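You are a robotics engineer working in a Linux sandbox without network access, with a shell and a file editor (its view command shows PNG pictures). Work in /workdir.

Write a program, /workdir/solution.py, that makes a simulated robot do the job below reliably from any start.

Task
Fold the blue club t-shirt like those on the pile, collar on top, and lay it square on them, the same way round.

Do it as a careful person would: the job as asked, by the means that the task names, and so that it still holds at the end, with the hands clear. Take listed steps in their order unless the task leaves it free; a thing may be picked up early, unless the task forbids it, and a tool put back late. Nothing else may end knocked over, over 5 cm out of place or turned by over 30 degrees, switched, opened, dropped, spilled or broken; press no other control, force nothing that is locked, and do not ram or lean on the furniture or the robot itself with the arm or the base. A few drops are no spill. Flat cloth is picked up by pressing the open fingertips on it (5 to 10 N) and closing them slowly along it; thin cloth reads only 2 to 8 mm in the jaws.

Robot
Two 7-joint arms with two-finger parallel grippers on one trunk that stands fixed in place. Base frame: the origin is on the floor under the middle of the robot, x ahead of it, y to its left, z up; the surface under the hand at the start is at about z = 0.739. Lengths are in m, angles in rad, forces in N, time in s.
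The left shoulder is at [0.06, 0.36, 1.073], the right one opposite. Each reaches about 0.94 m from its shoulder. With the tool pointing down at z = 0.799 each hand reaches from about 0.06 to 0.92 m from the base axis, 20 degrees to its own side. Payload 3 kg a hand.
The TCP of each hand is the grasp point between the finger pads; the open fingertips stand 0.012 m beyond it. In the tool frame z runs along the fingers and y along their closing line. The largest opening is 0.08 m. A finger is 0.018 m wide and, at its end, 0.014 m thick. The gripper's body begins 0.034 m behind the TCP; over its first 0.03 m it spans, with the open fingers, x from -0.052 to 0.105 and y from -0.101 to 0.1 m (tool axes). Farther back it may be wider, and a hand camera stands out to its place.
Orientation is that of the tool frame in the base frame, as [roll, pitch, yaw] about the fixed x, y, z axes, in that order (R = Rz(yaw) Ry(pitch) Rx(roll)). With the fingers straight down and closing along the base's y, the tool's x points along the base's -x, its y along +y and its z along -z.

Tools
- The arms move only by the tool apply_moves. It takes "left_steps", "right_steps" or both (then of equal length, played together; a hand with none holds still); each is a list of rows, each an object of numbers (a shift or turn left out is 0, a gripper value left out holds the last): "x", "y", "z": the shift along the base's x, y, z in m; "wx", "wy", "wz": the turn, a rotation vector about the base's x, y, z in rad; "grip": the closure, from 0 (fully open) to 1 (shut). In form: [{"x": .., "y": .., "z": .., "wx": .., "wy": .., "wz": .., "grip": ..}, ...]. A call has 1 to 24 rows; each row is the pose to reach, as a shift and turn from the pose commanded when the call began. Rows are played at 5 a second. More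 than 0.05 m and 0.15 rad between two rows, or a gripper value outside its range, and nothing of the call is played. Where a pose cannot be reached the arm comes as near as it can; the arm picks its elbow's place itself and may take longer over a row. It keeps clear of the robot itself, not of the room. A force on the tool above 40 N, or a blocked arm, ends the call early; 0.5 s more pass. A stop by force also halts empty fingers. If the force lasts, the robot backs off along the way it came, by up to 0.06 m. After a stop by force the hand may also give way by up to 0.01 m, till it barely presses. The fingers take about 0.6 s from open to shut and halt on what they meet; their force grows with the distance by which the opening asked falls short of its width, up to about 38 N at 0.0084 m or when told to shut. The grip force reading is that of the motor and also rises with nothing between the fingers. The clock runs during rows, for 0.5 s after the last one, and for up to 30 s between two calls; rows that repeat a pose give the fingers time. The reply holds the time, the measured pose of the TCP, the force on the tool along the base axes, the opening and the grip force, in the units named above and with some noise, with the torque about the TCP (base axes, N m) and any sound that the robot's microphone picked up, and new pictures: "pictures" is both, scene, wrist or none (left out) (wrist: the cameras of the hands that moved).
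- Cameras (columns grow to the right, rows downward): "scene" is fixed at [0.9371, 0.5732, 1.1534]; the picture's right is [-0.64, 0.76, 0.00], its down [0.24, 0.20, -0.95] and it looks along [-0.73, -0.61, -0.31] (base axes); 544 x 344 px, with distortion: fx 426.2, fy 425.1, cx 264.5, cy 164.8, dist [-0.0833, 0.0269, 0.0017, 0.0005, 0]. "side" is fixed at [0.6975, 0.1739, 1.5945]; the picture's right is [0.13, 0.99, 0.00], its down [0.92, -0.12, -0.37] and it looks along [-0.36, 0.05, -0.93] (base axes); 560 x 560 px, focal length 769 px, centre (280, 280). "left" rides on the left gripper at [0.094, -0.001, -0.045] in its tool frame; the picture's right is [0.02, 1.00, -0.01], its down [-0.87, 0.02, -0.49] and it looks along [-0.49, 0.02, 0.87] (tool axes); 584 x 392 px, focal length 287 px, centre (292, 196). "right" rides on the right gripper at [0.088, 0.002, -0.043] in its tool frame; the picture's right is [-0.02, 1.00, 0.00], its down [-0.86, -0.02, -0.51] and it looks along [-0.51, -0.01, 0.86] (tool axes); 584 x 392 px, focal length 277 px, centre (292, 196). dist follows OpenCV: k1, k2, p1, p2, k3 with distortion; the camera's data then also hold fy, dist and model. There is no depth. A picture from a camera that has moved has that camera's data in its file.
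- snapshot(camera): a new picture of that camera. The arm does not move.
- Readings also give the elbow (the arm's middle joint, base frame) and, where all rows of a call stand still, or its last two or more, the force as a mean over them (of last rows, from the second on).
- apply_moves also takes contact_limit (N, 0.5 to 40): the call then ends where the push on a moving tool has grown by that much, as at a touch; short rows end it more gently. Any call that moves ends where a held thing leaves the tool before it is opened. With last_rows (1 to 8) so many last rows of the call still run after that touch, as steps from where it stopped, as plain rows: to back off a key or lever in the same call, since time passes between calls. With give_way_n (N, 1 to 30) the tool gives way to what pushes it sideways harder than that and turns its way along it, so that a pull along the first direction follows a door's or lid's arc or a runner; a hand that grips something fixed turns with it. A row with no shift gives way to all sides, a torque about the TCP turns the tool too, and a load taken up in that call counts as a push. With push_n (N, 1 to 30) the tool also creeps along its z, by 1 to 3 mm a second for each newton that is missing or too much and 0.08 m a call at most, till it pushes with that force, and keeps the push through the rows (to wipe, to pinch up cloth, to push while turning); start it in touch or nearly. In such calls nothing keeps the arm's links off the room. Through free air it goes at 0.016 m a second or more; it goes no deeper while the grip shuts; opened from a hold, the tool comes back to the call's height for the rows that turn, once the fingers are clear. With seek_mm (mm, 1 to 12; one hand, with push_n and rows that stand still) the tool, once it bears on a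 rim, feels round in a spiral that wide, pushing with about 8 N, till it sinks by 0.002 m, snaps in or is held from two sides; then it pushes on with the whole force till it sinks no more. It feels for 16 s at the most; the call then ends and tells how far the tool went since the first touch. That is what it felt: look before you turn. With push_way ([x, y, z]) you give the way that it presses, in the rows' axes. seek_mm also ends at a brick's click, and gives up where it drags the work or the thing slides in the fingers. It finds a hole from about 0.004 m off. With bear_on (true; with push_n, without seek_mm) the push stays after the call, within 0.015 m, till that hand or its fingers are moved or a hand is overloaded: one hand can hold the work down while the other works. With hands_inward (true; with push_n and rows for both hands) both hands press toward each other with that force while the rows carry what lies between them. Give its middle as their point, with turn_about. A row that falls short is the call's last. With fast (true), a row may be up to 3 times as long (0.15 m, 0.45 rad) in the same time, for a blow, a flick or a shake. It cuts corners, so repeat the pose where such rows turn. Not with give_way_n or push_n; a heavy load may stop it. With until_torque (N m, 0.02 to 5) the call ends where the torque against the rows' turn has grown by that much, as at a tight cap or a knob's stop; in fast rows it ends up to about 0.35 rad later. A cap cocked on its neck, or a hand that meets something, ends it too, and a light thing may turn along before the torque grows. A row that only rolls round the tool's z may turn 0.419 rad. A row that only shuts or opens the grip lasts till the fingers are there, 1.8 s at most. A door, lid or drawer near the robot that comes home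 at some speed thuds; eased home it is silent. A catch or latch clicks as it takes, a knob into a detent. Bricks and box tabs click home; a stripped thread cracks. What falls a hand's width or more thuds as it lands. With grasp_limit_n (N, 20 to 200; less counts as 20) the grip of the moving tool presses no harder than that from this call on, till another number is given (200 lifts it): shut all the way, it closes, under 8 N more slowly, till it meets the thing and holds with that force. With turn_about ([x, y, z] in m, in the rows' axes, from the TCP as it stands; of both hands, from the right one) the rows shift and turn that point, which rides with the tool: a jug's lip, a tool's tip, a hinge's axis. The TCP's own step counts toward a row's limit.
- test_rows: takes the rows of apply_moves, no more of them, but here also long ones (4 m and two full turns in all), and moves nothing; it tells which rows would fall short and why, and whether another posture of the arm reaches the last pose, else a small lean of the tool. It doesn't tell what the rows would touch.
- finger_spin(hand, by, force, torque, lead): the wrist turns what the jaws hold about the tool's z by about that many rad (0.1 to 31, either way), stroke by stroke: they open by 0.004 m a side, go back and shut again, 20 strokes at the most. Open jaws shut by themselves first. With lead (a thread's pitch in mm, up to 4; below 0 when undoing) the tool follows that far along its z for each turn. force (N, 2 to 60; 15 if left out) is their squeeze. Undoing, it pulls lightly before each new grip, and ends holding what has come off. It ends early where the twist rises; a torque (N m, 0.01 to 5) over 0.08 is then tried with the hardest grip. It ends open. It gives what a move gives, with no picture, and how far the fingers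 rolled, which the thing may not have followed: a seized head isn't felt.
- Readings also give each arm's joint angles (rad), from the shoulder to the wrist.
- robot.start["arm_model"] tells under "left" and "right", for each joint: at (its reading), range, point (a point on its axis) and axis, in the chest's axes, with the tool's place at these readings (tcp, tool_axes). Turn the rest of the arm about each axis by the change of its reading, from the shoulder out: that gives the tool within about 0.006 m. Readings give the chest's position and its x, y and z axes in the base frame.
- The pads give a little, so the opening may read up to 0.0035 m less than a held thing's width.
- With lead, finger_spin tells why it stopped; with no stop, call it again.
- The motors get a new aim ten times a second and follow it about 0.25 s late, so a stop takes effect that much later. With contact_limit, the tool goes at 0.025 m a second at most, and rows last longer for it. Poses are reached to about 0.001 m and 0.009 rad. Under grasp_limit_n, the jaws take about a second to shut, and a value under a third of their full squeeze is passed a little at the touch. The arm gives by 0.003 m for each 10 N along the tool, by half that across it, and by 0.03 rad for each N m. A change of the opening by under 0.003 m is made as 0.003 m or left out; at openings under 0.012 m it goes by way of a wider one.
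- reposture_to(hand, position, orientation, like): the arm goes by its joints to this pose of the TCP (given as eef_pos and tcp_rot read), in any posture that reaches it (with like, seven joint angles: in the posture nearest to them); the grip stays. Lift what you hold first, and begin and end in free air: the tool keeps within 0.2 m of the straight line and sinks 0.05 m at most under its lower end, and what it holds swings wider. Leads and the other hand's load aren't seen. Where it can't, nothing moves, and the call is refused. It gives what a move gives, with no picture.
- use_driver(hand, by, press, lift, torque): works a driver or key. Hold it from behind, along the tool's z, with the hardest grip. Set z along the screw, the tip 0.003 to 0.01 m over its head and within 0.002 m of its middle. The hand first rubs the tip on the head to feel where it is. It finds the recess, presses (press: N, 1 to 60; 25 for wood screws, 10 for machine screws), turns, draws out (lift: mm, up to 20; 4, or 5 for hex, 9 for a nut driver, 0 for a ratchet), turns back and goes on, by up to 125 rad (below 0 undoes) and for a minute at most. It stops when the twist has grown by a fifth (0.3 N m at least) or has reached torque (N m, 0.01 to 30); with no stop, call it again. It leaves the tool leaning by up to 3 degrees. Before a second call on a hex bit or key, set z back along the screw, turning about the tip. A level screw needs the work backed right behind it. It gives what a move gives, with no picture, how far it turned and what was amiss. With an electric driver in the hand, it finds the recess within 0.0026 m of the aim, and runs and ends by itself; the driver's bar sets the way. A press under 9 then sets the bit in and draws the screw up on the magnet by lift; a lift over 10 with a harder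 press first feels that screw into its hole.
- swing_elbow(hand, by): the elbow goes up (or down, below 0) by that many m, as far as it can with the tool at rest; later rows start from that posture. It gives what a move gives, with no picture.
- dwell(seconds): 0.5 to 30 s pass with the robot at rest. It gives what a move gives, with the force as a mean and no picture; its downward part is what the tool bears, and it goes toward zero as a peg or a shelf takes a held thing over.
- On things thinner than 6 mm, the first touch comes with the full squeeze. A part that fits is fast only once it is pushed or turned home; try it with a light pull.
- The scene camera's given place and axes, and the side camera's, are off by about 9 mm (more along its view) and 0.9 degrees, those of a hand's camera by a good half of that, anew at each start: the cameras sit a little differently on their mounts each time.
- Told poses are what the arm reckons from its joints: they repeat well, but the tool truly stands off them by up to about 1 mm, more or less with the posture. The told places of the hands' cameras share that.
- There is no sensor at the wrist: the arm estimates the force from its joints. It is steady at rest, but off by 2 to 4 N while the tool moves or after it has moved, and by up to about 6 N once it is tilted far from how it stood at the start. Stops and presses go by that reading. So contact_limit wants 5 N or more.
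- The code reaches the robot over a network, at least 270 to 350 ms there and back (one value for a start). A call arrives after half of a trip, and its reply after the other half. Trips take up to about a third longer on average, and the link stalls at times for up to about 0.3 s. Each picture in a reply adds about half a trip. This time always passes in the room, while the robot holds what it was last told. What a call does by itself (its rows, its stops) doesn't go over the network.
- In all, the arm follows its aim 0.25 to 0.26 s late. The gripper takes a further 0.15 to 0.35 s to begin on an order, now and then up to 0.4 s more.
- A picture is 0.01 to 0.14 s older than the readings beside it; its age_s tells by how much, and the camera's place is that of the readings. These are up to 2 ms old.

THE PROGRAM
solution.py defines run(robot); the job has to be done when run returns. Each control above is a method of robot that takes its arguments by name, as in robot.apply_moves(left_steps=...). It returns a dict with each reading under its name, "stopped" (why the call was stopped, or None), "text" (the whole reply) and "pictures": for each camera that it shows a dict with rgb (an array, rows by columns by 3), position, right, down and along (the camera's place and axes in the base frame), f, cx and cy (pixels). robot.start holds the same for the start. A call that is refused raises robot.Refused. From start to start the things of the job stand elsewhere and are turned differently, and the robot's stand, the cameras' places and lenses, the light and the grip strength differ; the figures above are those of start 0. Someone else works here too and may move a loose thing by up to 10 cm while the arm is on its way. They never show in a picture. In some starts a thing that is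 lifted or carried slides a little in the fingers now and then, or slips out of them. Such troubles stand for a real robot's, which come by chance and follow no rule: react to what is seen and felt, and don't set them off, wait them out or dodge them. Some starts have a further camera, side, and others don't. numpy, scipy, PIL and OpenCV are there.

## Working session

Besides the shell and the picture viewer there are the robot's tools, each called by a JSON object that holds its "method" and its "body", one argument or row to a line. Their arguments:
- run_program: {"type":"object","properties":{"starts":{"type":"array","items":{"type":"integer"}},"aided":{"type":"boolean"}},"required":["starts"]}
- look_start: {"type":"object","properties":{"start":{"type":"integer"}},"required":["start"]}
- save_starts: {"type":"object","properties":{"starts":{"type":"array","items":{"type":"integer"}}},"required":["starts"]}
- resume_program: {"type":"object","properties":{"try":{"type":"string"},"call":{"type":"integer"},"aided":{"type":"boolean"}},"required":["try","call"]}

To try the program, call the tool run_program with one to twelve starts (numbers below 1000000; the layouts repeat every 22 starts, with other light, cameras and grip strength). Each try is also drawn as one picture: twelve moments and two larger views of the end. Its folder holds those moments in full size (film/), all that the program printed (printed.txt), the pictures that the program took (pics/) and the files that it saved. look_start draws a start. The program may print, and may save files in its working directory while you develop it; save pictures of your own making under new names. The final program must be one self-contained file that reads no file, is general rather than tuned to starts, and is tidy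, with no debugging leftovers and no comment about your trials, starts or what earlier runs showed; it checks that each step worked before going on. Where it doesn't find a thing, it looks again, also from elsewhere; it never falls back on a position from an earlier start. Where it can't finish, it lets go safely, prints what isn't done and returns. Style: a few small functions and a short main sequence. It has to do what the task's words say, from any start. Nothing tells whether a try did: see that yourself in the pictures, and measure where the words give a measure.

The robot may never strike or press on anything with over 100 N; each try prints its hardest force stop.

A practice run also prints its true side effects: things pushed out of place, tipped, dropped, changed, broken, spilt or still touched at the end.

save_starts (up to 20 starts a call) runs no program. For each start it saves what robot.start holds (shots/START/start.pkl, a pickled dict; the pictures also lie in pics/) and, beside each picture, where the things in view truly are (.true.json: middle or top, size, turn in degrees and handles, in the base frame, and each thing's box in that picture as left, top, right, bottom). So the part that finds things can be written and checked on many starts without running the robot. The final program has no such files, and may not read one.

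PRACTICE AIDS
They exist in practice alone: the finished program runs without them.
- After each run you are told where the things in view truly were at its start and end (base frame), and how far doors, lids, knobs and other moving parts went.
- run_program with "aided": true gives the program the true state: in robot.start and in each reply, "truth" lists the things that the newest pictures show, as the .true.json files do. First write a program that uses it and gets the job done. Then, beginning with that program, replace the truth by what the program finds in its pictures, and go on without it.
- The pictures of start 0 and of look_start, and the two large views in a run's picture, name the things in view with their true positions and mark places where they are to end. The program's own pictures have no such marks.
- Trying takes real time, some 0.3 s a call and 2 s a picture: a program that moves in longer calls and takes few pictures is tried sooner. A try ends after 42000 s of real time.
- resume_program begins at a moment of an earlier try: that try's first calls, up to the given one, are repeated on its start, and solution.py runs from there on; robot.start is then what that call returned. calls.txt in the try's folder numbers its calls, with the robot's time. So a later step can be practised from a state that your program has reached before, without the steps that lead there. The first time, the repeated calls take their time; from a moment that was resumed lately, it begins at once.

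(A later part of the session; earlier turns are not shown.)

```bash
cd /workdir && cat src/c_plan.py
```

```text
# ---------------------------------------------------------------- where to do things

SPOTS = np.add.outer(np.arange(0.3, 0.96, 0.02), 1j * np.arange(-0.5, 0.51, 0.025)).ravel()
HAND_LINES = 1j * np.exp(1j * np.radians(np.arange(-70, 71, 5)))    # from the right hand to the left
PUSH_HEIGHT, PUSH_RUN_UP = 0.018, 0.03
LOADED_PITCH = 0.5                      # keeps the pushing hand's camera over the shirt on the pile

# Held along one side, the shirt is first drawn out over its far sleeve, then laid back over it;
# the near sleeve hangs from the hands and ends underneath.
SIDES_OUT = ((-0.035, 0.385), (-0.015, 0.335), (0.175, 0.195), (0.255, 0.185))
SIDES_BACK = ((0.18, 0.185), (0.10, 0.14), (0.04, 0.06), (0.018, 0.022))
HALVING_PATH = tuple((shift, PILE_HEIGHT + height)
                     for shift, height in ((0.245, 0.27), (0.235, 0.23), (0.015, 0.045), (0, 0.03)))


def ranked(cost, at, way, count=8):
    """Indices of the cheapest placements, no two of them alike."""
    cost = cost.copy()
    for _ in range(count):
        k = np.argmin(cost)
        yield k
        cost[(abs(at - at[k]) < 0.07) & (abs(way - way[k]) < 0.2)] = np.inf


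class Room:
    """Costs of putting hands and cloth at places, given the table and where the pile stands."""

    def __init__(self, table, *piles):
        self.table, self.piles = table, piles

    def near_pile(self, at, margin):
        return sum(over(margin - outside(at, pile), 0.015) for pile in self.piles)

    def hand(self, hand, at, height, margin=0.11):
        radius = abs(at - SHOULDER[hand])
        reach = np.interp(height, [0.02, 0.12, 0.3, 0.62], [0.845, 0.875, 0.895, 0.855])
        cost = over(radius - reach + 0.11, 0.08) + over(radius - reach, 0.004)
        cost = cost + over(0.34 - radius, 0.03) + over(0.3 - at.real, 0.02)
        cost = cost + over(0.17 - self.table.from_ends(at), 0.005)
        return cost + self.near_pile(at, margin if height < 0.12 else 0.03)

    def grasp(self, hand, at, margin=0.11):
        return self.hand(hand, at, 0.02, margin) + over(0.04 - self.table.from_edges(at), 0.008)

    @staticmethod
    def near_idle(hand, at):
        """Cost of a hand that works alone coming near the one at rest."""
        return over(0.42 - abs(at - rest_pose(other(hand)).at), 0.03)

    @staticmethod
    def crossing(left, right, height):
        """Cost of one arm reaching across the other."""
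        skew = abs(np.angle((left - right) / (1j * (left + right))))
        return over(skew - 0.5, 0.45) + over(skew - (1.2 if height > 0.2 else 1.6), 0.04)

    def hands(self, left, right, height, margin=0.11):
        return (self.hand('left', left, height, margin) + self.hand('right', right, height, margin)
                + self.crossing(left, right, height))

    def grasps(self, left, right, margin=0.11):
        return (self.grasp('left', left, margin) + self.grasp('right', right, margin)
                + self.crossing(left, right, 0))

    def either_grasps(self, one, two, margin=0.11):
        return np.minimum(self.grasps(one, two, margin), self.grasps(two, one, margin))

    def side_grasps(self, collar_hand, shoulder, hem):
        return self.grasps(*(shoulder, hem)[::SIDE[collar_hand]])

    def cloth(self, *points, overhang=0.05):
        return sum(over(0.015 - self.table.from_edges(at), overhang)
                   + over(0.03 - self.table.from_ends(at), 0.015) + self.near_pile(at, 0.04)
                   for at in points)


def plan_trail(room, hand, held_at, length):
    """Where one hand ends, and the way back along the shirt that it has drawn out behind it."""
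    end, back = choices(SPOTS, np.exp(1j * np.radians(np.arange(0, 360, 10))))
    tail = end + back * length
    cost = room.hand(hand, end, 0.04) + room.hand(hand, tail, length) + room.either_grasps(end, tail, 0.08)
    cost += room.cloth(*(end + back * (x + 1j * y) for x in (0.1, 0.3, 0.5) for y in (-0.13, 0.13)), overhang=0.03)
    cost += room.near_idle(hand, end) + room.near_idle(hand, tail)
    k = np.argmin(cost + over(abs(tail - held_at), 0.7))
    return end[k], back[k]


def flat_path(length, extent):
    """Stations that lay hanging cloth flat; what is longer than `extent` goes into a pleat."""
    return ((extent - 0.03, length + 0.06), (extent - 0.06, length - 0.03), (0.12, length - extent + 0.135),
            (0.115, 0.13), (0.04, 0.05), (0, 0.02))


def plan_lays(room, span, senses, strips=None):
    """Ways to lay flat a shirt that hangs from both hands; given `strips`, it hangs by its hem."""
    length = np.interp(span, [0.36, 0.48, 0.55], [SHIRT_LENGTH, 0.43, 0.36])
    middle, line, sense, extent = choices(SPOTS, HAND_LINES, senses, np.unique(np.minimum([0.31, 0.37, 1], length)))
    back, half = -1j * line * sense, line * span / 2
    tail, swept, pleated = middle + back * (extent - 0.03), middle - 0.035 * back, extent < length
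    cost = room.hands(tail + half, tail - half, length) + 10 * pleated
    cost += room.grasps(middle + half, middle - half, 0.12 if strips else 0.09)
    cost += room.cloth(swept + half, swept - half, overhang=0.015)
    if strips:
        cost += room.cloth(tail, *(tail - 0.1 * back + 0.24 * side * line for side in (1, -1)), overhang=0.09)
        shoulders = tail + np.where(pleated, 0.015, -0.03) * back
        cost += room.cloth(shoulders + 0.1 * line, shoulders, shoulders - 0.1 * line, overhang=0.012)
        cost += np.min([room.side_grasps(hand, tail + back * (0.5j * side * STRIP_WIDTH - 0.04),
                                         middle + back * 0.5j * side * STRIP_WIDTH) + lays[0][0]
                        for (hand, side), lays in strips.items()], 0)
    else:
        for side in (1, -1):
            cost += room.either_grasps(middle + side * half, tail + side * 0.12 * line) / 2
    return [Lay(middle[k], line[k], back[k], flat_path(length, extent[k])) for k in ranked(cost, middle, back)]


def edge_grips(strip, width, pile):
    """Where the left and the right hand take the strip, to lay it the way the pile lies."""
    half = 1j * strip.way * np.sign(pile.way.real) * (width / 2 - 0.02)
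    return strip.at + half, strip.at - half


def lay_on(pile):
    return Lay(pile.at - 0.098 * pile.way, 1j * pile.way * np.sign(pile.way.real), pile.way, HALVING_PATH)


def lay_on_cost(table, pile):
    """How hard it is for both hands to lay the shirt on a pile that stands there."""
    room, lay, cost = Room(table), lay_on(pile), 0
    for shift, height in (lay.path[0], (-0.05, lay.path[-1][1])):
        middle = lay.at + shift * lay.back
        cost = cost + room.hands(middle + 0.08 * lay.line, middle - 0.08 * lay.line, height)
    return cost


def pile_spots(table, home):
    """For each stretch of the table, the best place to lay the shirt on the pile, with its cost."""
    at, turn = choices(SPOTS, np.linspace(-0.6, 0.6, 7))
    way = home.way * np.exp(1j * turn)
    cost = (lay_on_cost(table, Place(at, way)) + over(0.12 - table.from_edges(at), 0.01)
            + over(abs(at - home.at), 0.2) + over(abs(turn) - 2.5 * abs(at - home.at), 0.15))
    best = [np.where(at.imag == y, cost, np.inf).argmin() for y in np.unique(at.imag)]
    return [(cost[k], Place(at[k], way[k])) for k in best if cost[k] < cost.min() + 30]


def plan_side_folds(room, home, collar_hand, side):
    """Lays that fold both sides under, with their costs. The shirt is held along its given side."""
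    middle, line = choices(SPOTS, HAND_LINES)
    way = line * SIDE[collar_hand]
    back, half = -1j * side * way, line * 0.2
    held = middle - back * STRIP_WIDTH / 2
    cost = room.hands(held - 0.03 * back + half, held - 0.03 * back - half, 0.02)
    for shift, height in (SIDES_OUT[0], SIDES_OUT[-1]):
        cost += room.hands(held + shift * back + half, held + shift * back - half, height) / 2
    rim = np.array([middle + way * (x + 1j * y) for x in (-0.24, -0.1, 0.1, 0.24) for y in (-0.1, 0.1)])
    grips = np.array(edge_grips(Place(middle, way), STRIP_WIDTH, home))
    cost += room.cloth(*rim, overhang=0.015) + 2 * room.grasps(*grips)
    rest = cost < np.sort(cost)[3000]
    cost[~rest] = np.inf
    cost[rest] += np.min([own + Room(room.table, spot).near_pile(rim[:, rest], 0.05).sum(0)
                          + Room(room.table, spot).near_pile(grips[:, rest], 0.14).sum(0)
                          for own, spot in pile_spots(room.table, home)], 0)
    return [(cost[k], Lay(held[k], line[k], back[k], SIDES_OUT + SIDES_BACK)) for k in ranked(cost, middle, line)]


def pushed(pile, heading, length, bend, slant):
    """The pile's place and the heading after two fingertips have pushed it along an arc."""
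    turn = length * bend
    shift = heading * np.exp(1j * (slant + turn / 2)) * length * np.sinc(turn / (2 * np.pi))
    return Place(pile.at + shift, pile.way * np.exp(1j * turn)), heading * np.exp(1j * turn)


def pusher_cost(table, hand, at, heading, pitch):
    flat = at - SHOULDER[hand]
    arm = np.stack([flat.real, flat.imag, np.full(at.shape, -0.32)], -1)
    lean = heading * np.sin(pitch)
    need = stretch(arm, np.stack([lean.real, lean.imag, np.full(at.shape, -np.cos(pitch))], -1))
    return (over(need - 0.69, 0.03) + over(need - 0.72, 0.002) + over(0.27 - need, 0.01)
            + over(abs(wrap(np.angle(-heading) - easy_yaw(hand, at))) - 2.65, 0.05)
            + over(0.04 + 0.25 * pitch - table.from_ends(at), 0.005))


def plan_pushes(table, pile, goal_cost, from_shirt, to_return):
    """Pushes that bring the pile nearer to a goal, best first: hand, poses and the pile's new place."""
    pitch = 0.05 if to_return else LOADED_PITCH
    face, length, bend, slant = choices(1j ** np.arange(4), np.arange(0.015, 0.5, 0.015),
                                        np.linspace(-3, 3, 19), np.linspace(-0.24, 0.24, 7))
    gap = np.where(abs(face.real) > 0.5, PILE_LENGTH, PILE_WIDTH) / 2 + 0.016
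    common = over(length, 0.3) + over(abs(bend), 5) + over(abs(slant), 0.5)
    there, back = dict.fromkeys(HANDS, 0), dict.fromkeys(HANDS, 0)
    for share in (0, 0.5, 1):
        place, heading = pushed(pile, pile.way * face, length * share, bend, slant)
        common += over(0.1 - table.from_edges(place.at), 0.01) + over(0.17 - table.from_ends(place.at), 0.01)
        for x, y in itertools.product((-0.12, 0, 0.12), (-0.105, 0.105)):
            now = min(0.04, covers(from_shirt, pile.at + pile.way * (x + 1j * y)))
            common += over(now - covers(from_shirt, place.at + place.way * (x + 1j * y)), 0.015)
        for y in (-0.05, 0.05):
            common += over(0.025 - covers(from_shirt, place.at - heading * (gap + 0.02 + 1j * y)), 0.01)
        for hand in HANDS:
            there[hand] += pusher_cost(table, hand, place.at - heading * gap, heading, pitch)
            back[hand] += pusher_cost(table, hand, place.at + heading * gap, -heading, LOADED_PITCH) * to_return
    cost = common + goal_cost(place) + np.minimum(*there.values()) + np.minimum(*back.values())
    for k in ranked(cost, place.at, heading, 4):
        if cost[k] < goal_cost(pile):
            hand, poses = min(HANDS, key=lambda h: there[h][k]), []
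            for run in np.linspace(0, length[k], int(length[k] / 0.06) + 2):
                after, ahead = pushed(pile, pile.way * face[k], run, bend[k], slant[k])
                poses.append(pose(hand, after.at - ahead * gap[k], PUSH_HEIGHT, np.angle(-ahead), pitch))
            yield hand, poses, after
```

```bash
cd /workdir && cat src/d_job.py; cat dev/harness.py dev/build.py
```

```text
# ---------------------------------------------------------------- looking

SURVEY = ((0.46, 0.28, 0.62, 0.0, 0.4), (0.56, 0.2, 0.38, 1.3, 0.1), (0.66, 0.25, 0.62, 3.0, 0.55))


class Scene:
    """The table, the pile and the shirt, as the hands' cameras show them."""

    def __init__(self, arms):
        self.arms = arms
        shots = [(hand, arms.robot.start['pictures'][hand]) for hand in HANDS]
        for x, y, height, yaw, pitch in SURVEY:
            arms.travel({hand: pose(hand, x + 1j * y * SIDE[hand], height, -yaw * SIDE[hand], pitch)
                         for hand in HANDS}, 0.08)
            shots += [(hand, self.snapshot(hand)) for hand in HANDS]
        self.errors, table_z = calibrate(shots)
        wide = [corrected(picture, self.errors[hand]) for hand, picture in shots[2:4] + shots[6:]]
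        self.map_table(wide, table_z)
        self.map_table(wide, self.touch_table())
        self.pile = self.home = self.find_pile([GRID[part].mean() for part in blobs(self.cloth, 0.01)], wide)
        loose = self.cloth & (outside(GRID, self.pile) > 0.06)
        self.shirt_at = GRID[loose].mean() if loose.any() else self.table.spots()[0]

    def snapshot(self, hand):
        return self.arms.robot.snapshot(camera=hand)['pictures'][hand]

    def map_table(self, pictures, table_z):
        self.arms.set_table(table_z)
        views = [top_view(picture, table_z) for picture in pictures]
        self.table = Table(views)
        self.cloth = np.any([self.table.cloth_in(view) for view in views], 0)

    def touch_table(self):
        """The table's height, felt at a bare place."""
        room, bare = Room(self.table), covers(distance_from(self.cloth), SPOTS)
        costs = {hand: room.grasp(hand, SPOTS) + over(0.16 - bare, 0.02)
                 + over(0.1 - self.table.from_edges(SPOTS), 0.02) for hand in HANDS}
        hand = min(HANDS, key=lambda h: costs[h].min())
        at = SPOTS[costs[hand].argmin()]
        above = pose(hand, at, CLEAR_HEIGHT, easy_yaw(hand, at))
        self.arms.travel({hand: above, other(hand): rest_pose(other(hand))}, 0.04)
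        self.arms.move({hand: [above._replace(height=0.03)]}, 0.1)
        self.arms.press([hand], 20)
        return self.arms.position(hand)[2] - FINGERTIP

    def picture_of(self, at, height):
        """A picture from straight above a place, or as nearly so as an arm reaches."""
        hand = min(HANDS, key=lambda h: abs(at - SHOULDER[h]))
        out = at - SHOULDER[hand]
        radius = np.clip(abs(out) - 0.055, 0.36, 0.7)
        pitch = 0.52 + np.arctan2(abs(out) - 0.055 - radius, height + 0.085)
        eye = pose(hand, SHOULDER[hand] + radius * unit(out), height, np.angle(-out), pitch)
        self.arms.travel({hand: eye, other(hand): rest_pose(other(hand))}, 0.08)
        return corrected(self.snapshot(hand), self.errors[hand])

    def find_pile(self, guesses, pictures=()):
        """The pile's place, from a picture taken right above it."""
        def found(picture):
            return find_pile(picture, self.table, self.arms.table_z)

        hints = sorted(map(found, pictures), key=lambda hint: -hint[0])
        for at in [pile.at for _, pile in hints[:1] if pile] + guesses + self.table.spots():
            share, pile = found(self.picture_of(at, 0.4))
            if pile and abs(pile.at - at) > 0.1:
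                share, pile = found(self.picture_of(pile.at, 0.4))
            if share > 0.55:
                return pile
        raise Trouble('the pile was not found')

    def find_shirt(self):
        for at in [self.shirt_at] + self.table.spots():
            for last in (False, True):
                picture = self.picture_of(at, 0.58)
                view = top_view(picture, self.arms.table_z + 0.008)
                off_pile = np.minimum(outside(GRID, self.pile), outside(
                    parallax(picture, GRID, self.arms.table_z, self.arms.table_z + PILE_HEIGHT), self.pile))
                parts = blobs(morph(self.table.cloth_in(view) & (off_pile > 0.015), cv2.MORPH_OPEN, 0.01), 0.01)
                if not parts:
                    break
                at = self.shirt_at = GRID[parts[0]].mean()
                if last or not np.isnan(view[morph(parts[0], cv2.MORPH_DILATE, 0.08)]).any():
                    return Shirt(view, parts[0])
        raise Trouble('the shirt was not found')

    def astray(self, pile):
        return over(abs(pile.at - self.home.at), 0.01) + over(abs(pile.way - self.home.way), 0.08)

    def room(self):
        return Room(self.table, self.pile)


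# ---------------------------------------------------------------- handling

def push_pile(scene, goal_cost, shirt=None):
    """Slide the pile nearer to a goal with two fingertips; False if no push would help."""
    arms = scene.arms
    from_shirt = distance_from(shirt.mask) if shirt else np.ones(GRID.shape)
    for hand, poses, after in plan_pushes(scene.table, scene.pile, goal_cost, from_shirt, bool(shirt)):
        before, behind = (p._replace(at=p.at + PUSH_RUN_UP * np.exp(1j * p.yaw)) for p in (poses[0], poses[-1]))
        above = before._replace(height=CLEAR_HEIGHT)
        way, rest = [above, before, *poses], rest_pose(other(hand))
        if arms.can({hand: way, other(hand): [rest] * len(way)}):
            arms.travel({hand: above, other(hand): rest}, 0.08)
            arms.move({hand: [before._replace(height=0.065)]}, 0.15)
            arms.move({hand: [before]}, 0.05, contact_limit=10)
            scene.pile = after
            arms.move({hand: poses}, 0.1)
            arms.move({hand: [behind]}, 0.1)
            return True
    return False


def make_room(scene, shirt):
    """Slide the pile aside if it stands where the shirt has to be spread."""
    if abs(scene.pile.at.imag) < 0.37:
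        side = np.sign(scene.home.at.imag)
        if push_pile(scene, lambda pile: over(0.47 - side * pile.at.imag, 0.06) + scene.astray(pile) / 1000, shirt):
            scene.pile = scene.find_pile([scene.pile.at])


def draw_out(scene, hand):
    """Let the shirt hang from one hand, lay it down lengthwise and tell where it was let go."""
    end, back = plan_trail(scene.room(), hand, scene.arms.pose[hand].at, 0.56)
    stations = [(scene.arms.pose[hand].at, 0.3), (end + 0.56 * back, 0.64), (end + 0.53 * back, 0.55), (end, 0.035)]
    scene.shirt_at = end + 0.26 * back
    poses = [pose(hand, at, height, easy_yaw(hand, at)) for at, height in stations]
    scene.arms.move({hand: poses[:2], other(hand): [rest_pose(other(hand))] * 2}, 0.3, 3)
    scene.arms.move({hand: poses[2:]}, 0.28, 2)
    scene.arms.let_go([hand], 0)
    return [end]


def pick_corner(scene, shirt, let_go):
    """Take the shirt by a sharp corner, far from where it was last held; tell by which hand."""
    worth = sum(8 * abs(shirt.ring - at) for at in let_go if len(let_go) == 1) - shirt.angle
    costs = {hand: 0.3 * scene.room().grasp(hand, shirt.grips, 0.08) + Room.near_idle(hand, shirt.grips) - worth
             + sum(3 * (abs(shirt.grips - at) < 0.02) for at in scene.arms.misses) for hand in HANDS}
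    hand = min(HANDS, key=lambda h: costs[h].min() + 0.3 * abs(shirt.grips[costs[h].argmin()] - SHOULDER[h]))
    at = shirt.grips[costs[hand].argmin()]
    scene.arms.travel({other(hand): rest_pose(other(hand))})
    scene.arms.pinch({hand: scene.arms.pinch_pose(hand, at, easy_yaw(hand, at), 0.0)}, 0.05)
    return hand


def corner_pairs(scene, shirt, let_go):
    """Pairs of corners to spread the shirt by, best first."""
    def cost(pair):
        return min(shirt.hem_misfit(pair), 6) + 0.1 * scene.room().either_grasps(*shirt.grips[list(pair)])

    def double_area(three):
        a, b, c = shirt.ring[list(three)]
        return abs(((b - a) * (c - a).conjugate()).imag)

    pairs = [pair for pair in shirt.pairs() if shirt.hem_misfit(pair) < (4 if shirt.area > 0.095 else 2)]
    if len(let_go) == 1:
        pairs += sorted((pair for pair in shirt.pairs() if shirt.apart(pair) > 0.5), key=shirt.apart)[-1:]
    elif len(let_go) == 2 and len(shirt.corners) > 2:
        three = max(itertools.combinations(shirt.corners, 3), key=double_area)
        pairs += [pair for pair in itertools.combinations(three, 2) if double_area(three) > 0.11
                  and abs(shirt.ring[list(pair), None] - let_go).min(1).max() > 0.13]
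    return sorted(pairs, key=cost)


def side_fold_plans(scene):
    return {(hand, side): plan_side_folds(scene.room(), scene.home, hand, side) for hand in HANDS for side in (1, -1)}


def spread(scene, shirt, pair):
    """Hang the shirt by two corners and lay it flat; tell where it was let go, if it could be reached."""
    room, grips = scene.room(), shirt.grips[list(pair)]
    left, right = min((grips, grips[::-1]), key=lambda g: room.grasps(*g))
    hold, senses, strips = Hold(scene.arms, left, right, -0.12), (1, -1), None
    if shirt.hem_misfit(pair) < 4:
        as_it_lies = np.sign(((left - right) / (shirt.middle - hold.middle)).imag)
        senses, strips = (as_it_lies if shirt.face_up else -as_it_lies,), side_fold_plans(scene)
    lay, span = hold.first_possible(plan_lays(room, hold.span, senses, strips)), hold.span
    if not lay:
        return []
    scene.arms.pinch(hold.pinches, 0.04)
    hold.go(hold.lifting(lay), 0.3, 3)
    hold.tauten(SHIRT_WIDTH - 0.026 if strips and shirt.area > 0.095 else 0.55)
    if hold.span > span + 0.04:
        lay = hold.first_possible(plan_lays(room, hold.span, (1, -1))) or lay
        hold.go(hold.lifting(lay), 0.3, 3)
    scene.shirt_at = lay.at + 0.17 * lay.back
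    hold.lay_down(lay, 0.2)
    return [lay.at + side * lay.line * hold.span / 2 for side in (1, -1)]


def fold_sides(scene, shirt, hem):
    """Fold both sides of the spread shirt under; False if the hands cannot take it where it lies."""
    options = []
    for (hand, side), lays in side_fold_plans(scene).items():
        fold = 0.5j * side * STRIP_WIDTH
        grips = shirt.logo.at + shirt.logo.way * (0.063 + fold), hem.at + hem.way * (0.028 + fold)
        options.append((scene.room().side_grasps(hand, *grips) + lays[0][0], grips[::SIDE[hand]], lays))
    for _, grips, lays in sorted(options, key=lambda option: option[0])[:2]:
        hold = Hold(scene.arms, *grips, 0.0)
        lay = hold.first_possible(lay for _, lay in lays)
        if lay:
            scene.arms.pinch(hold.pinches, 0.034)
            hold.go(hold.lifting(lay), 0.22, 3)
            hold.tauten(LOGO_FROM_HEM + 0.043)
            scene.shirt_at = lay.at + 0.1 * lay.back
            hold.go(hold.laying(lay._replace(path=SIDES_OUT)), 0.15, 1)
            hold.lay_down(lay._replace(path=SIDES_BACK), 0.15)
            return True
    return False


def halve_onto_pile(scene, shirt):
    """Take the strip across its middle, so that it hangs doubled, and lay it on the pile."""
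    grips = edge_grips(*shirt.strip(), scene.home)

    def awkward(pile):
        return lay_on_cost(scene.table, pile) + sum(Room(scene.table, pile).near_pile(at, 0.13) for at in grips)

    def cost(pile):
        return awkward(pile) + scene.astray(pile) / 300

    scene.pile = scene.find_pile([scene.pile.at])
    for enough in (2.5, 6, 10):
        if awkward(scene.pile) > enough and push_pile(scene, cost, shirt):
            scene.pile = scene.find_pile([scene.pile.at])
    strip = scene.find_shirt().strip()
    hold = strip and Hold(scene.arms, *edge_grips(*strip, scene.home), -0.36)
    lay = hold and hold.first_possible([lay_on(scene.pile)])
    if lay:
        scene.arms.pinch(hold.pinches, 0.05)
        hold.go(hold.lifting(lay), 0.2, 3)
        hold.lay_down(lay, 0.15)
    return bool(lay)


def put_down(scene):
    """After a step that failed: lay down what a hand still holds, and open both."""
    arms = scene.arms
    holding = [hand for hand in HANDS if arms.holds(hand)]
    if holding:
        free = other(holding[0])
        arms.move({free: [arms.pose[free]] * 4}, 0.2, opening=0.05)
        arms.travel({free: rest_pose(free)})
        return draw_out(scene, holding[0])
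    return []


def work_on_shirt(scene):
    """Look at the shirt and do what brings it on, until it lies on the pile."""
    let_go, spreads = [], 0
    for _ in range(30):
        shirt = scene.find_shirt()
        try:
            if shirt.strip() and halve_onto_pile(scene, shirt):
                return
            make_room(scene, shirt)
            hem = shirt.open_hem()
            if hem and fold_sides(scene, shirt, hem):
                let_go, spreads = [], 0
                continue
            pairs = corner_pairs(scene, shirt, let_go) if spreads < 6 else []
            spread_at = next(filter(None, (spread(scene, shirt, pair) for pair in pairs)), None)
            spreads = spreads + 1 if spread_at else 0
            let_go = spread_at or draw_out(scene, pick_corner(scene, shirt, let_go))
        except Trouble as trouble:
            print('Trying again:', trouble)
            let_go = put_down(scene)
    raise Trouble('the shirt would not be folded')


def return_pile(scene):
    for _ in range(5):
        scene.pile = scene.find_pile([scene.pile.at])
        if scene.astray(scene.pile) < 8 or not push_pile(scene, scene.astray):
            return


def run(robot):
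    arms = Arms(robot)
    try:
        scene = Scene(arms)
        work_on_shirt(scene)
        return_pile(scene)
    except Trouble as trouble:
        print('Not done:', trouble)
    arms.travel({hand: rest_pose(hand) for hand in HANDS}, 0.08)


# ================= development harness
import time as _time, pickle as _pickle, traceback as _tb, base64 as _b64, zlib as _zlib
_LOG=open('log.txt','w'); _T0=_time.time(); _S=dict(n=0,t=0,k=0,truth=None,scene=None,pic=None)
def _f(x):
    if isinstance(x,(complex,np.complexfloating)): return '(%.3f,%.3f)'%(x.real,x.imag)
    if isinstance(x,(float,np.floating)): return '%.3f'%x
    if isinstance(x,Place): return 'P[%s %.0f]'%(_f(x.at),np.degrees(np.angle(x.way)))
    if isinstance(x,Lay): return 'Lay[%s line %.0f back %.0f %s]'%(_f(x.at),np.degrees(np.angle(x.line/1j)),np.degrees(np.angle(x.back)),_f(x.path[0]))
    if isinstance(x,(list,tuple)): return '['+' '.join(map(_f,x))+']'
    if isinstance(x,dict): return '{'+' '.join(str(k)[0]+':'+_f(v) for k,v in x.items())+'}'
    return str(x)
def print(*a): _LOG.write('%3d %5.0fs %4.0fw '%(_S['n'],_S['t'],_time.time()-_T0)+' '.join(map(_f,a))+'\n'); _LOG.flush()
class _Robot:
    def __init__(s,r): s.r=r; s.start=r.start; s.Refused=r.Refused
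    def __getattr__(s,name):
        def call(**kw):
            _S['n']+=1
            if _time.time()-_T0>WALL and name=='snapshot': raise RuntimeError('wall limit')
            try: r=getattr(s.r,name)(**kw)
            except s.r.Refused as e: print('REFUSED',name,str(e)[:200]); raise
            _S['t']=r.get('t',_S['t'])
            if r.get('truth'): _S['truth']=r['truth']
            if r.get('stopped'): print('   stopped:',r['stopped'][:150])
            for l in r['text'].split('\n'):
                if 'fall short' in l or 'out of reach' in l: print('   short:',name,l[:260])
            return r
        return call
def _wrap(owner,name,show):
    get=(lambda:globals()[name]) if owner is None else (lambda:getattr(owner,name))
    fn=get()
    def w(*a,**k):
        if owner is None: print('>',name)
        try: r=fn(*a,**k)
        except Trouble:
            if name=='pinch': show(None,*a)
            raise
        show(r,*a); return r
    if owner is None: globals()[name]=w
    else: setattr(owner,name,w)
def _state():
    s=_S['scene']
    if hasattr(s,'shirt_at'): _pickle.dump(dict(errors=s.errors,table=s.table.__dict__,pile=tuple(s.pile),home=tuple(s.home),shirt_at=s.shirt_at,z=s.arms.table_z),open('state%03d.pkl'%_S['n'],'wb'))
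def _pic(r,s,*a): _S['pic']=r; _S['scene']=s
def _save(tag,**k):
    s=_S['scene']; _pickle.dump(dict(pic=_S['pic'],truth=_S['truth'],z=s.arms.table_z,table=s.table.__dict__,pile=tuple(getattr(s,'pile',())),**k),open('look%03d_%s.pkl'%(_S['n'],tag),'wb')); _state()
def _shirt(r,s):
    t=[t for t in _S['truth'] or [] if 'own_corners' in t]
    print('SHIRT',r.middle,'area',r.area,'up',r.face_up,'hem',min([r.hem_misfit(p) for p in r.pairs()]+[99.]),'long',max([r.apart(p) for p in r.pairs()]+[0.]),'open',r.open_hem(),'strip',r.strip(),t and t[0]['lies_open']); _save('shirt',at=r.middle,corners=r.ring[r.corners])
def _pile(r,s,*a):
    print('PILE',r,'true',[Place(complex(*t['centre'][:2]),np.exp(1j*np.radians(t['yaw']+90))) for t in _S['truth'] or [] if t['name'].startswith('fold')],'z',s.arms.table_z); s.pile=r; _save('pile',at=r.at)
def _hands(a): return {h:[a.reading[h+'_width']*1000,a.reading[h+'_grasp_force']] for h in HANDS}
def _side(a,tag):
    if SIDE_PICS: cv2.imwrite('side%03d_%s.png'%(_S['n'],tag),a.robot.snapshot(camera='scene')['pictures']['scene']['rgb'][...,::-1])
SIDE_PICS=True; WALL=2400
_wrap(Scene,'picture_of',_pic); _wrap(Scene,'find_shirt',_shirt); _wrap(Scene,'find_pile',_pile)
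_wrap(Arms,'pinch',lambda r,a,p,*o:print('  pinch',p,_hands(a),[a.pose[h].height-0.015 for h in p]))
_wrap(Hold,'first_possible',lambda r,h,l:print('  lay',r,'span',h.span))
_wrap(Hold,'tauten',lambda r,h,l:(print('  taut',h.span,_hands(h.arms)),_side(h.arms,'hang')))
for _n in ('push_pile','draw_out','spread','fold_sides','halve_onto_pile','put_down'): _wrap(None,_n,lambda r,*a:print('  =',r))
_run=run
def _resumed(robot,blob,n):
    d=_pickle.loads(_zlib.decompress(_b64.b64decode(blob))); _S['n']=n
    arms=Arms(robot); arms.set_table(d['z']); s=Scene.__new__(Scene); s.arms=arms; s.errors=d['errors']
    s.table=Table.__new__(Table); s.table.__dict__=d['table']; s.pile=Place(*d['pile']); s.home=Place(*d['home']); s.shirt_at=d['shirt_at']; return s
def run(robot):
    try: main(_Robot(robot))
    except Exception: print(_tb.format_exc())
    print('END')
def main(robot): _run(robot)
import sys,base64,zlib
src=''.join(open(f'/workdir/src/{f}.py').read() for f in ('a_rig','b_see','c_plan','d_job'))
a=sys.argv[1:]
if a[:1]!=['final']:
    src+=open('/workdir/dev/harness.py').read()
    if len(a)>=2:
        blob=base64.b64encode(zlib.compress(open(f'/workdir/runs/{a[0]}/state{int(a[1]):03d}.pkl','rb').read())).decode()
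        src+=f"def main(robot): experiment(_resumed(robot,{blob!r},{int(a[1])}))\ndef experiment(scene): work_on_shirt(scene); return_pile(scene)\n"
    if len(a) in (1,3): src+=open(a[-1]).read()
open('/workdir/solution.py','w').write(src); compile(src,'s','exec')
```

```bash
cd /workdir && cat dev/brief.sh; ls runs | tail -14; bash dev/brief.sh runs/020* | cut -c1-260 | head -120
```

```text
for d in "$@"; do echo "=== $d $(tail -1 $d/log.txt | cut -c1-20) looks $(grep -c SHIRT $d/log.txt)"; grep -E "stopped:|short:|Trying|Not done|Error|REFUSED|None span" $d/log.txt | sed -E 's/\(the readings.*//; s/out of reach, approached as far as the arm can//; s/; another posture.*//; s/ +[0-9]+s +[0-9]+w +/ /; s/: row [0-9, ]+\(/ (/' | cut -c1-170; done
019_start3
019_start9
020_start0
020_start1
020_start10
020_start11
020_start13
020_start14
020_start20
020_start21
020_start3
020_start5
020_start6
020_start9
=== runs/020_start0 164   403s 2485w END looks 10
 70 stopped: stopped in row 6 (right hand): the force on the tool passed its limit at 60 N 
127 short: apply_moves left hand  (row 13: the arm would meet the other arm; short by 0.021 m and 0.0 rad)
127 Trying again: an arm fell short
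    if _time.time()-_T0>WALL and name=='snapshot': raise RuntimeError('wall limit')
RuntimeError: wall limit
=== runs/020_start1  14    31s   20w END looks 0
 10 short: apply_moves left hand  (row 9: the arm would meet the other arm; short by 0.015 m and 0.017 rad)
 13 short: apply_moves left hand  (row 16: the arm would meet the other arm; short by 0.009 m and 0.0 rad)
 13 Not done: an arm fell short
=== runs/020_start10 121   310s 2253w END looks 8
121 REFUSED apply_moves row 12 steps farther than a row can; nothing moved
=== runs/020_start11  61   143s  850w END looks 3
 61 REFUSED apply_moves row 8 steps farther than a row can; nothing moved
=== runs/020_start13 130   326s 2417w END looks 9
    if _time.time()-_T0>WALL and name=='snapshot': raise RuntimeError('wall limit')
RuntimeError: wall limit
=== runs/020_start14 172   422s 2430w END looks 11
 14 stopped: stopped in row 6 (left hand): the force on the tool passed its limit at 40 N 
 77 stopped: stopped in row 6 (left hand): the force on the tool passed its limit at 45 N 
130 short: apply_moves left hand  (row 1: the arm would meet the robot's body; short by 0.02 m and 0.0 rad)
131 short: apply_moves left hand  (row 1: the arm would meet the robot's body; short by 0.017 m and 0.0 rad)
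    if _time.time()-_T0>WALL and name=='snapshot': raise RuntimeError('wall limit')
RuntimeError: wall limit
=== runs/020_start20 107   282s 2005w END looks 7
107 REFUSED apply_moves row 15 steps farther than a row can; nothing moved
=== runs/020_start21 168   410s 2535w END looks 10
    if _time.time()-_T0>WALL and name=='snapshot': raise RuntimeError('wall limit')
RuntimeError: wall limit
=== runs/020_start3  98   250s 1627w END looks 6
=== runs/020_start5 132   323s 2495w END looks 10
    if _time.time()-_T0>WALL and name=='snapshot': raise RuntimeError('wall limit')
RuntimeError: wall limit
=== runs/020_start6 135   351s 2423w END looks 9
131 short: test_rows left hand would fall short (row 12: joint 2 at its end (1 is at the shoulder); short by 0.015 m and 0.209 rad
131 short: test_rows right hand would fall short (row 13: joint 2 at its end (1 is at the shoulder); short by 0.019 m and 0.384 rad
135 REFUSED apply_moves row 15 steps farther than a row can; nothing moved
=== runs/020_start9 182   430s 2415w END looks 10
 78 stopped: stopped in row 3 (right hand): the force on the tool passed its limit at 72 N 
 79 Trying again: a hand has no cloth in it
104 short: apply_moves left hand  (row 2: joint 6, 7 at its end (1 is at the shoulder); short by 0.022 m and 0.052 rad)
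105 short: apply_moves left hand  (row 1: joint 6, 7 at its end (1 is at the shoulder); short by 0.011 m and 0.0 rad)
114 stopped: stopped in row 3 (right hand): the force on the tool passed its limit at 60 N 
174 short: apply_moves left hand  (row 9: joint 5, 6 at its end (1 is at the shoulder); short by 0.024 m and 0.052 rad)
174 Trying again: an arm fell short
177 short: apply_moves left hand  (row 1: joint 5, 6 at its end (1 is at the shoulder); short by 0.004 m and 0.052 rad)
177 Not done: an arm fell short
178 short: apply_moves left hand  (row 2: joint 5, 6 at its end (1 is at the shoulder); short by 0.027 m and 0.122 rad)
179 short: apply_moves left hand  (row 7: joint 5, 6 at its end (1 is at the shoulder); short by 0.014 m and 0.122 rad)
```

```bash
cd /workdir && cat runs/020_start3/log.txt | cut -c1-250; ls runs/020_start3; cat runs/020_start3/calls.txt | cut -c1-200 | head -40; cat dev/mock.py
```

```text
 14    24s   17w PILE P[(0.563,-0.419) 3] true [P[(0.563,-0.418) 5] P[(0.577,-0.421) 2]] z 0.737
 16    27s   19w SHIRT (0.653,-0.018) area 0.029 up False hem 13.459 long 0.241 open None strip None 0.180
 22    52s  318w   pinch {r:[(0.724,-0.096) 0.025 1.163 0.000]} {l:[80.000 0.100] r:[4.100 36.800]} [0.022]
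 22    52s  318w > draw_out
 25    64s  453w   = [(0.680,0.050)]
 27    67s  457w SHIRT (0.762,-0.109) area 0.050 up False hem 3.800 long 0.382 open None strip None 0.300
 33    87s  592w   pinch {r:[(0.780,-0.276) 0.025 0.901 0.000]} {l:[80.000 0.000] r:[2.800 13.400]} [0.015]
 33    87s  592w > draw_out
 36    98s  680w   = [(0.680,0.050)]
 38   101s  683w SHIRT (0.785,-0.212) area 0.060 up False hem 0.937 long 0.546 open None strip None 0.350
 38   101s  683w > spread
 39   101s  684w   lay Lay[(0.460,0.225) line -20 back -20 [0.438 0.528]] span 0.293
 44   116s  790w   pinch {l:[(0.689,0.059) 0.025 -1.008 -0.120] r:[(0.843,-0.189) 0.025 2.634 0.180]} {l:[3.400 36.600] r:[3.400 36.100]} [0.013 0.019]
 47   122s  857w   taut 0.316 {l:[3.100 35.500] r:[3.400 35.100]}
 50   131s  936w   = [(0.514,0.373) (0.406,0.077)]
 52   134s  941w SHIRT (0.617,0.144) area 0.147 up True hem 1.287 long 0.519 open P[(0.420,0.231) -23] strip None 0.810
 52   134s  941w > fold_sides
 53   134s  942w   lay Lay[(0.547,-0.036) line 40 back 40 [-0.035 0.385]] span 0.382
 58   154s 1077w   pinch {l:[(0.409,0.133) 0.025 -0.365 0.000] r:[(0.764,-0.003) 0.025 2.877 0.090]} {l:[3.400 28.000] r:[4.600 37.400]} [0.015 0.015]
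 60   159s 1128w   taut 0.397 {l:[3.400 27.900] r:[4.600 36.600]}
 64   170s 1243w   = True
 66   173s 1247w SHIRT (0.605,0.016) area 0.100 up True hem 13.463 long 0.495 open None strip [P[(0.612,0.010) -51] 0.223] 0.570
 66   173s 1247w > halve_onto_pile
 68   177s 1249w PILE P[(0.563,-0.419) 3] true [P[(0.563,-0.418) 5] P[(0.577,-0.421) 2]] z 0.737
 68   177s 1249w > push_pile
 74   190s 1257w   = True
 76   195s 1261w PILE P[(0.548,-0.373) 10] true [P[(0.548,-0.371) 11] P[(0.561,-0.370) 9]] z 0.737
 78   198s 1263w SHIRT (0.605,0.016) area 0.100 up True hem 16.717 long 0.493 open None strip [P[(0.612,0.011) -52] 0.223] 0.570
 79   198s 1264w   lay Lay[(0.451,-0.389) line 10 back 10 [0.245 0.312]] span 0.183
 84   217s 1408w   pinch {l:[(0.691,0.073) 0.025 -2.470 -0.360] r:[(0.533,-0.052) 0.025 0.671 -0.360]} {l:[5.000 36.900] r:[6.000 27.900]} [0.017 0.016]
 87   229s 1579w   = True
 89   233s 1582w PILE P[(0.547,-0.383) 10] true [P[(0.548,-0.371) 11] P[(0.561,-0.370) 9]] z 0.737
 89   233s 1582w > push_pile
 95   244s 1623w   = True
 97   247s 1626w PILE P[(0.552,-0.429) -1] true [P[(0.555,-0.419) 1] P[(0.564,-0.424) -1]] z 0.737
 98   250s 1627w END
calls.txt
film
film.png
log.txt
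look014_pile.pkl
look016_shirt.pkl
look027_shirt.pkl
look038_shirt.pkl
look052_shirt.pkl
look066_shirt.pkl
look068_pile.pkl
look076_pile.pkl
look078_shirt.pkl
look089_pile.pkl
look097_pile.pkl
pics
printed.txt
side047_hang.png
side060_hang.png
solution.py
state016.pkl
state027.pkl
state038.pkl
state052.pkl
state066.pkl
state068.pkl
state076.pkl
state078.pkl
state089.pkl
state097.pkl
1 2.1 s apply_moves
2 2.4 s snapshot
3 2.9 s snapshot
4 5.2 s apply_moves
5 5.5 s snapshot
6 6.0 s snapshot
7 8.7 s apply_moves
8 9.0 s snapshot
9 9.5 s snapshot
10 14.1 s apply_moves
11 16.0 s apply_moves
12 20.8 s apply_moves
13 23.8 s apply_moves
14 24.1 s snapshot
15 27.2 s apply_moves
16 27.6 s snapshot
17 29.2 s apply_moves
18 33.7 s apply_moves
19 35.6 s apply_moves
20 38.1 s apply_moves
21 50.1 s apply_moves
22 52.0 s apply_moves
23 56.4 s apply_moves
24 61.0 s apply_moves
25 63.5 s apply_moves
26 67.1 s apply_moves
27 67.5 s snapshot
28 69.2 s apply_moves
29 73.0 s apply_moves
30 75.6 s apply_moves
31 78.0 s apply_moves
32 86.0 s apply_moves
33 87.2 s apply_moves
34 91.1 s apply_moves
35 95.5 s apply_moves
36 98.4 s apply_moves
37 101.3 s apply_moves
38 101.6 s snapshot
39 102.5 s test_rows
40 106.2 s apply_moves
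# kinematic mock: checks code paths and row limits, renders a synthetic table
import pickle,sys,os
os.makedirs('/tmp/mock',exist_ok=True); src=open('/workdir/solution.py').read(); os.chdir('/tmp/mock'); exec(src); SIDE_PICS=False
class R:
    class Refused(Exception): pass
    def __init__(s):
        s.start=pickle.load(open('/workdir/runs/017_start13/start.pkl','rb')); s.now={k:v for k,v in s.start.items() if k not in('pictures','truth')}; s.now['stopped']=None; s.now['text']=''
    def apply_moves(s,fast=False,push_n=None,contact_limit=None,**st):
        n=dict(s.now)
        for k,rows in st.items():
            h=k[:-6]; assert 1<=len(rows)<=24
            v=np.array([[0]*6]+[[r.get(c,0) for c in ('x','y','z','wx','wy','wz')] for r in rows]); Q=Rotation.from_rotvec(v[:,3:]); m=3 if fast else 1
            if np.linalg.norm(np.diff(v[:,:3],axis=0),axis=1).max()>0.05*m or (Q[1:]*Q[:-1].inv()).magnitude().max()>0.15*m: raise s.Refused('too long')
            n[h+'_eef_pos']=np.array(n[h+'_eef_pos'])+v[-1,:3]; n[h+'_tcp_rot']=(Q[-1]*Rotation.from_euler('xyz',n[h+'_tcp_rot'])).as_euler('xyz')
            n[h+'_force']=[0,0,8 if push_n else 0]
            if push_n: n[h+'_eef_pos'][2]=0.75
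            if 'grip' in rows[-1]: n[h+'_width']=max(0.003,0.08*(1-rows[-1]['grip']))
        n['t']+=len(rows)*.2+.85; s.now=n; return n
    def test_rows(s,**k): return dict(text='')
    def snapshot(s,camera): return dict(text='',pictures={camera:pics.pop(0)})
import glob
L=lambda f:pickle.load(open(f,'rb'))[0]
sv=[L(f) for f in sorted(glob.glob('/workdir/runs/017_start13/snap*'))]; P=sv[5]; g=lambda p:L(glob.glob('/workdir/runs/'+p)[0])
st=g('009*/snap*flatstrip*')
pics=sv+[P,sv[4],g('005_start13/snap*strip1*'),g('005_start15/snap*flat*'),g('005_start2/snap*tri*'),g('005_start12/snap*flat*'),g('009*/snap001*'),st,P,P,P,P,st]+[P]*9
run(R()); sys.stdout.write(open('log.txt').read())
```

```bash
cd /workdir && grep -h -B3 -A2 "passed its limit" runs/020_*/log.txt | cut -c1-300; for d in runs/020_start{0,9,14}; do echo $d; cat $d/printed.txt | head -20; done; grep -l "passed its limit" runs/*/log.txt
```

```text
 65   147s  747w SHIRT (0.507,-0.008) area 0.111 up False hem 6.090 long 0.555 open None strip None 0.630
 65   147s  747w > spread
 66   147s  748w   lay Lay[(0.800,0.000) line 0 back 180 [0.383 0.473]] span 0.497
 70   159s  811w    stopped: stopped in row 6 (right hand): the force on the tool passed its limit at 60 N (the readings are from after the stop); the commanded pose is now the me
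 71   161s  825w   pinch {l:[(0.653,0.160) 0.025 -2.087 -0.120] r:[(0.405,-0.278) 0.025 1.055 -0.120]} {l:[4.600 5.200] r:[4.300 31.600]} [0.015 0.013]
 75   168s  898w   taut 0.514 {l:[4.600 4.900] r:[4.300 31.800]}
--
 14    28s   19w    stopped: stopped in row 6 (left hand): the force on the tool passed its limit at 40 N (the readings are from after the stop); the commanded pose is now the mea
 17    36s   25w PILE P[(0.624,-0.192) 46] true [P[(0.623,-0.190) 48] P[(0.635,-0.188) 45]] z 0.731
 19    40s   28w SHIRT (0.548,0.092) area 0.029 up False hem 13.431 long 0.241 open None strip None 0.180
--
 72   178s  921w   = False
 72   178s  921w > spread
 73   178s  921w   lay Lay[(0.820,0.125) line 5 back -175 [0.386 0.476]] span 0.494
 77   191s  982w    stopped: stopped in row 6 (left hand): the force on the tool passed its limit at 45 N (the readings are from after the stop); the commanded pose is now the mea
 78   193s  998w   pinch {l:[(0.349,0.520) 0.025 -0.944 -0.120] r:[(0.642,0.115) 0.025 2.198 -0.120]} {l:[3.200 41.000] r:[3.200 36.700]} [0.013 0.014]
 82   201s 1083w   taut 0.550 {l:[3.200 40.200] r:[3.200 36.400]}
--
 73   171s  892w SHIRT (0.496,-0.012) area 0.116 up True hem 5.432 long 0.568 open None strip None 0.650
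 73   171s  892w > spread
 74   171s  893w   lay Lay[(0.360,0.000) line 0 back 0 [0.397 0.487]] span 0.483
 78   183s  948w    stopped: stopped in row 3 (right hand): the force on the tool passed its limit at 72 N (the readings are from after the stop); the commanded pose is now the me
 79   185s  965w   pinch {l:[(0.680,0.105) 0.025 -2.269 -0.120] r:[(0.365,-0.270) 0.025 0.872 -0.120]} {l:[0.000 23.900] r:[4.200 22.700]} [0.015 0.013]
 79   185s  965w Trying again: a hand has no cloth in it
--
109   257s 1441w SHIRT (0.501,-0.010) area 0.119 up True hem 5.161 long 0.569 open None strip None 0.670
109   257s 1441w > spread
110   257s 1442w   lay Lay[(0.360,0.000) line 0 back 0 [0.386 0.476]] span 0.494
114   268s 1481w    stopped: stopped in row 3 (right hand): the force on the tool passed its limit at 60 N (the readings are from after the stop); the commanded pose is now the me
115   270s 1501w   pinch {l:[(0.687,0.114) 0.025 -2.282 -0.120] r:[(0.360,-0.265) 0.025 0.860 -0.120]} {l:[2.200 30.800] r:[3.100 16.400]} [0.015 0.013]
119   278s 1577w   taut 0.550 {l:[2.200 31.300] r:[2.500 31.200]}
runs/020_start0
runs/020_start9
runs/020_start14
runs/005_start1/log.txt
runs/019_start0/log.txt
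runs/019_start11/log.txt
runs/020_start0/log.txt
runs/020_start14/log.txt
runs/020_start9/log.txt
```

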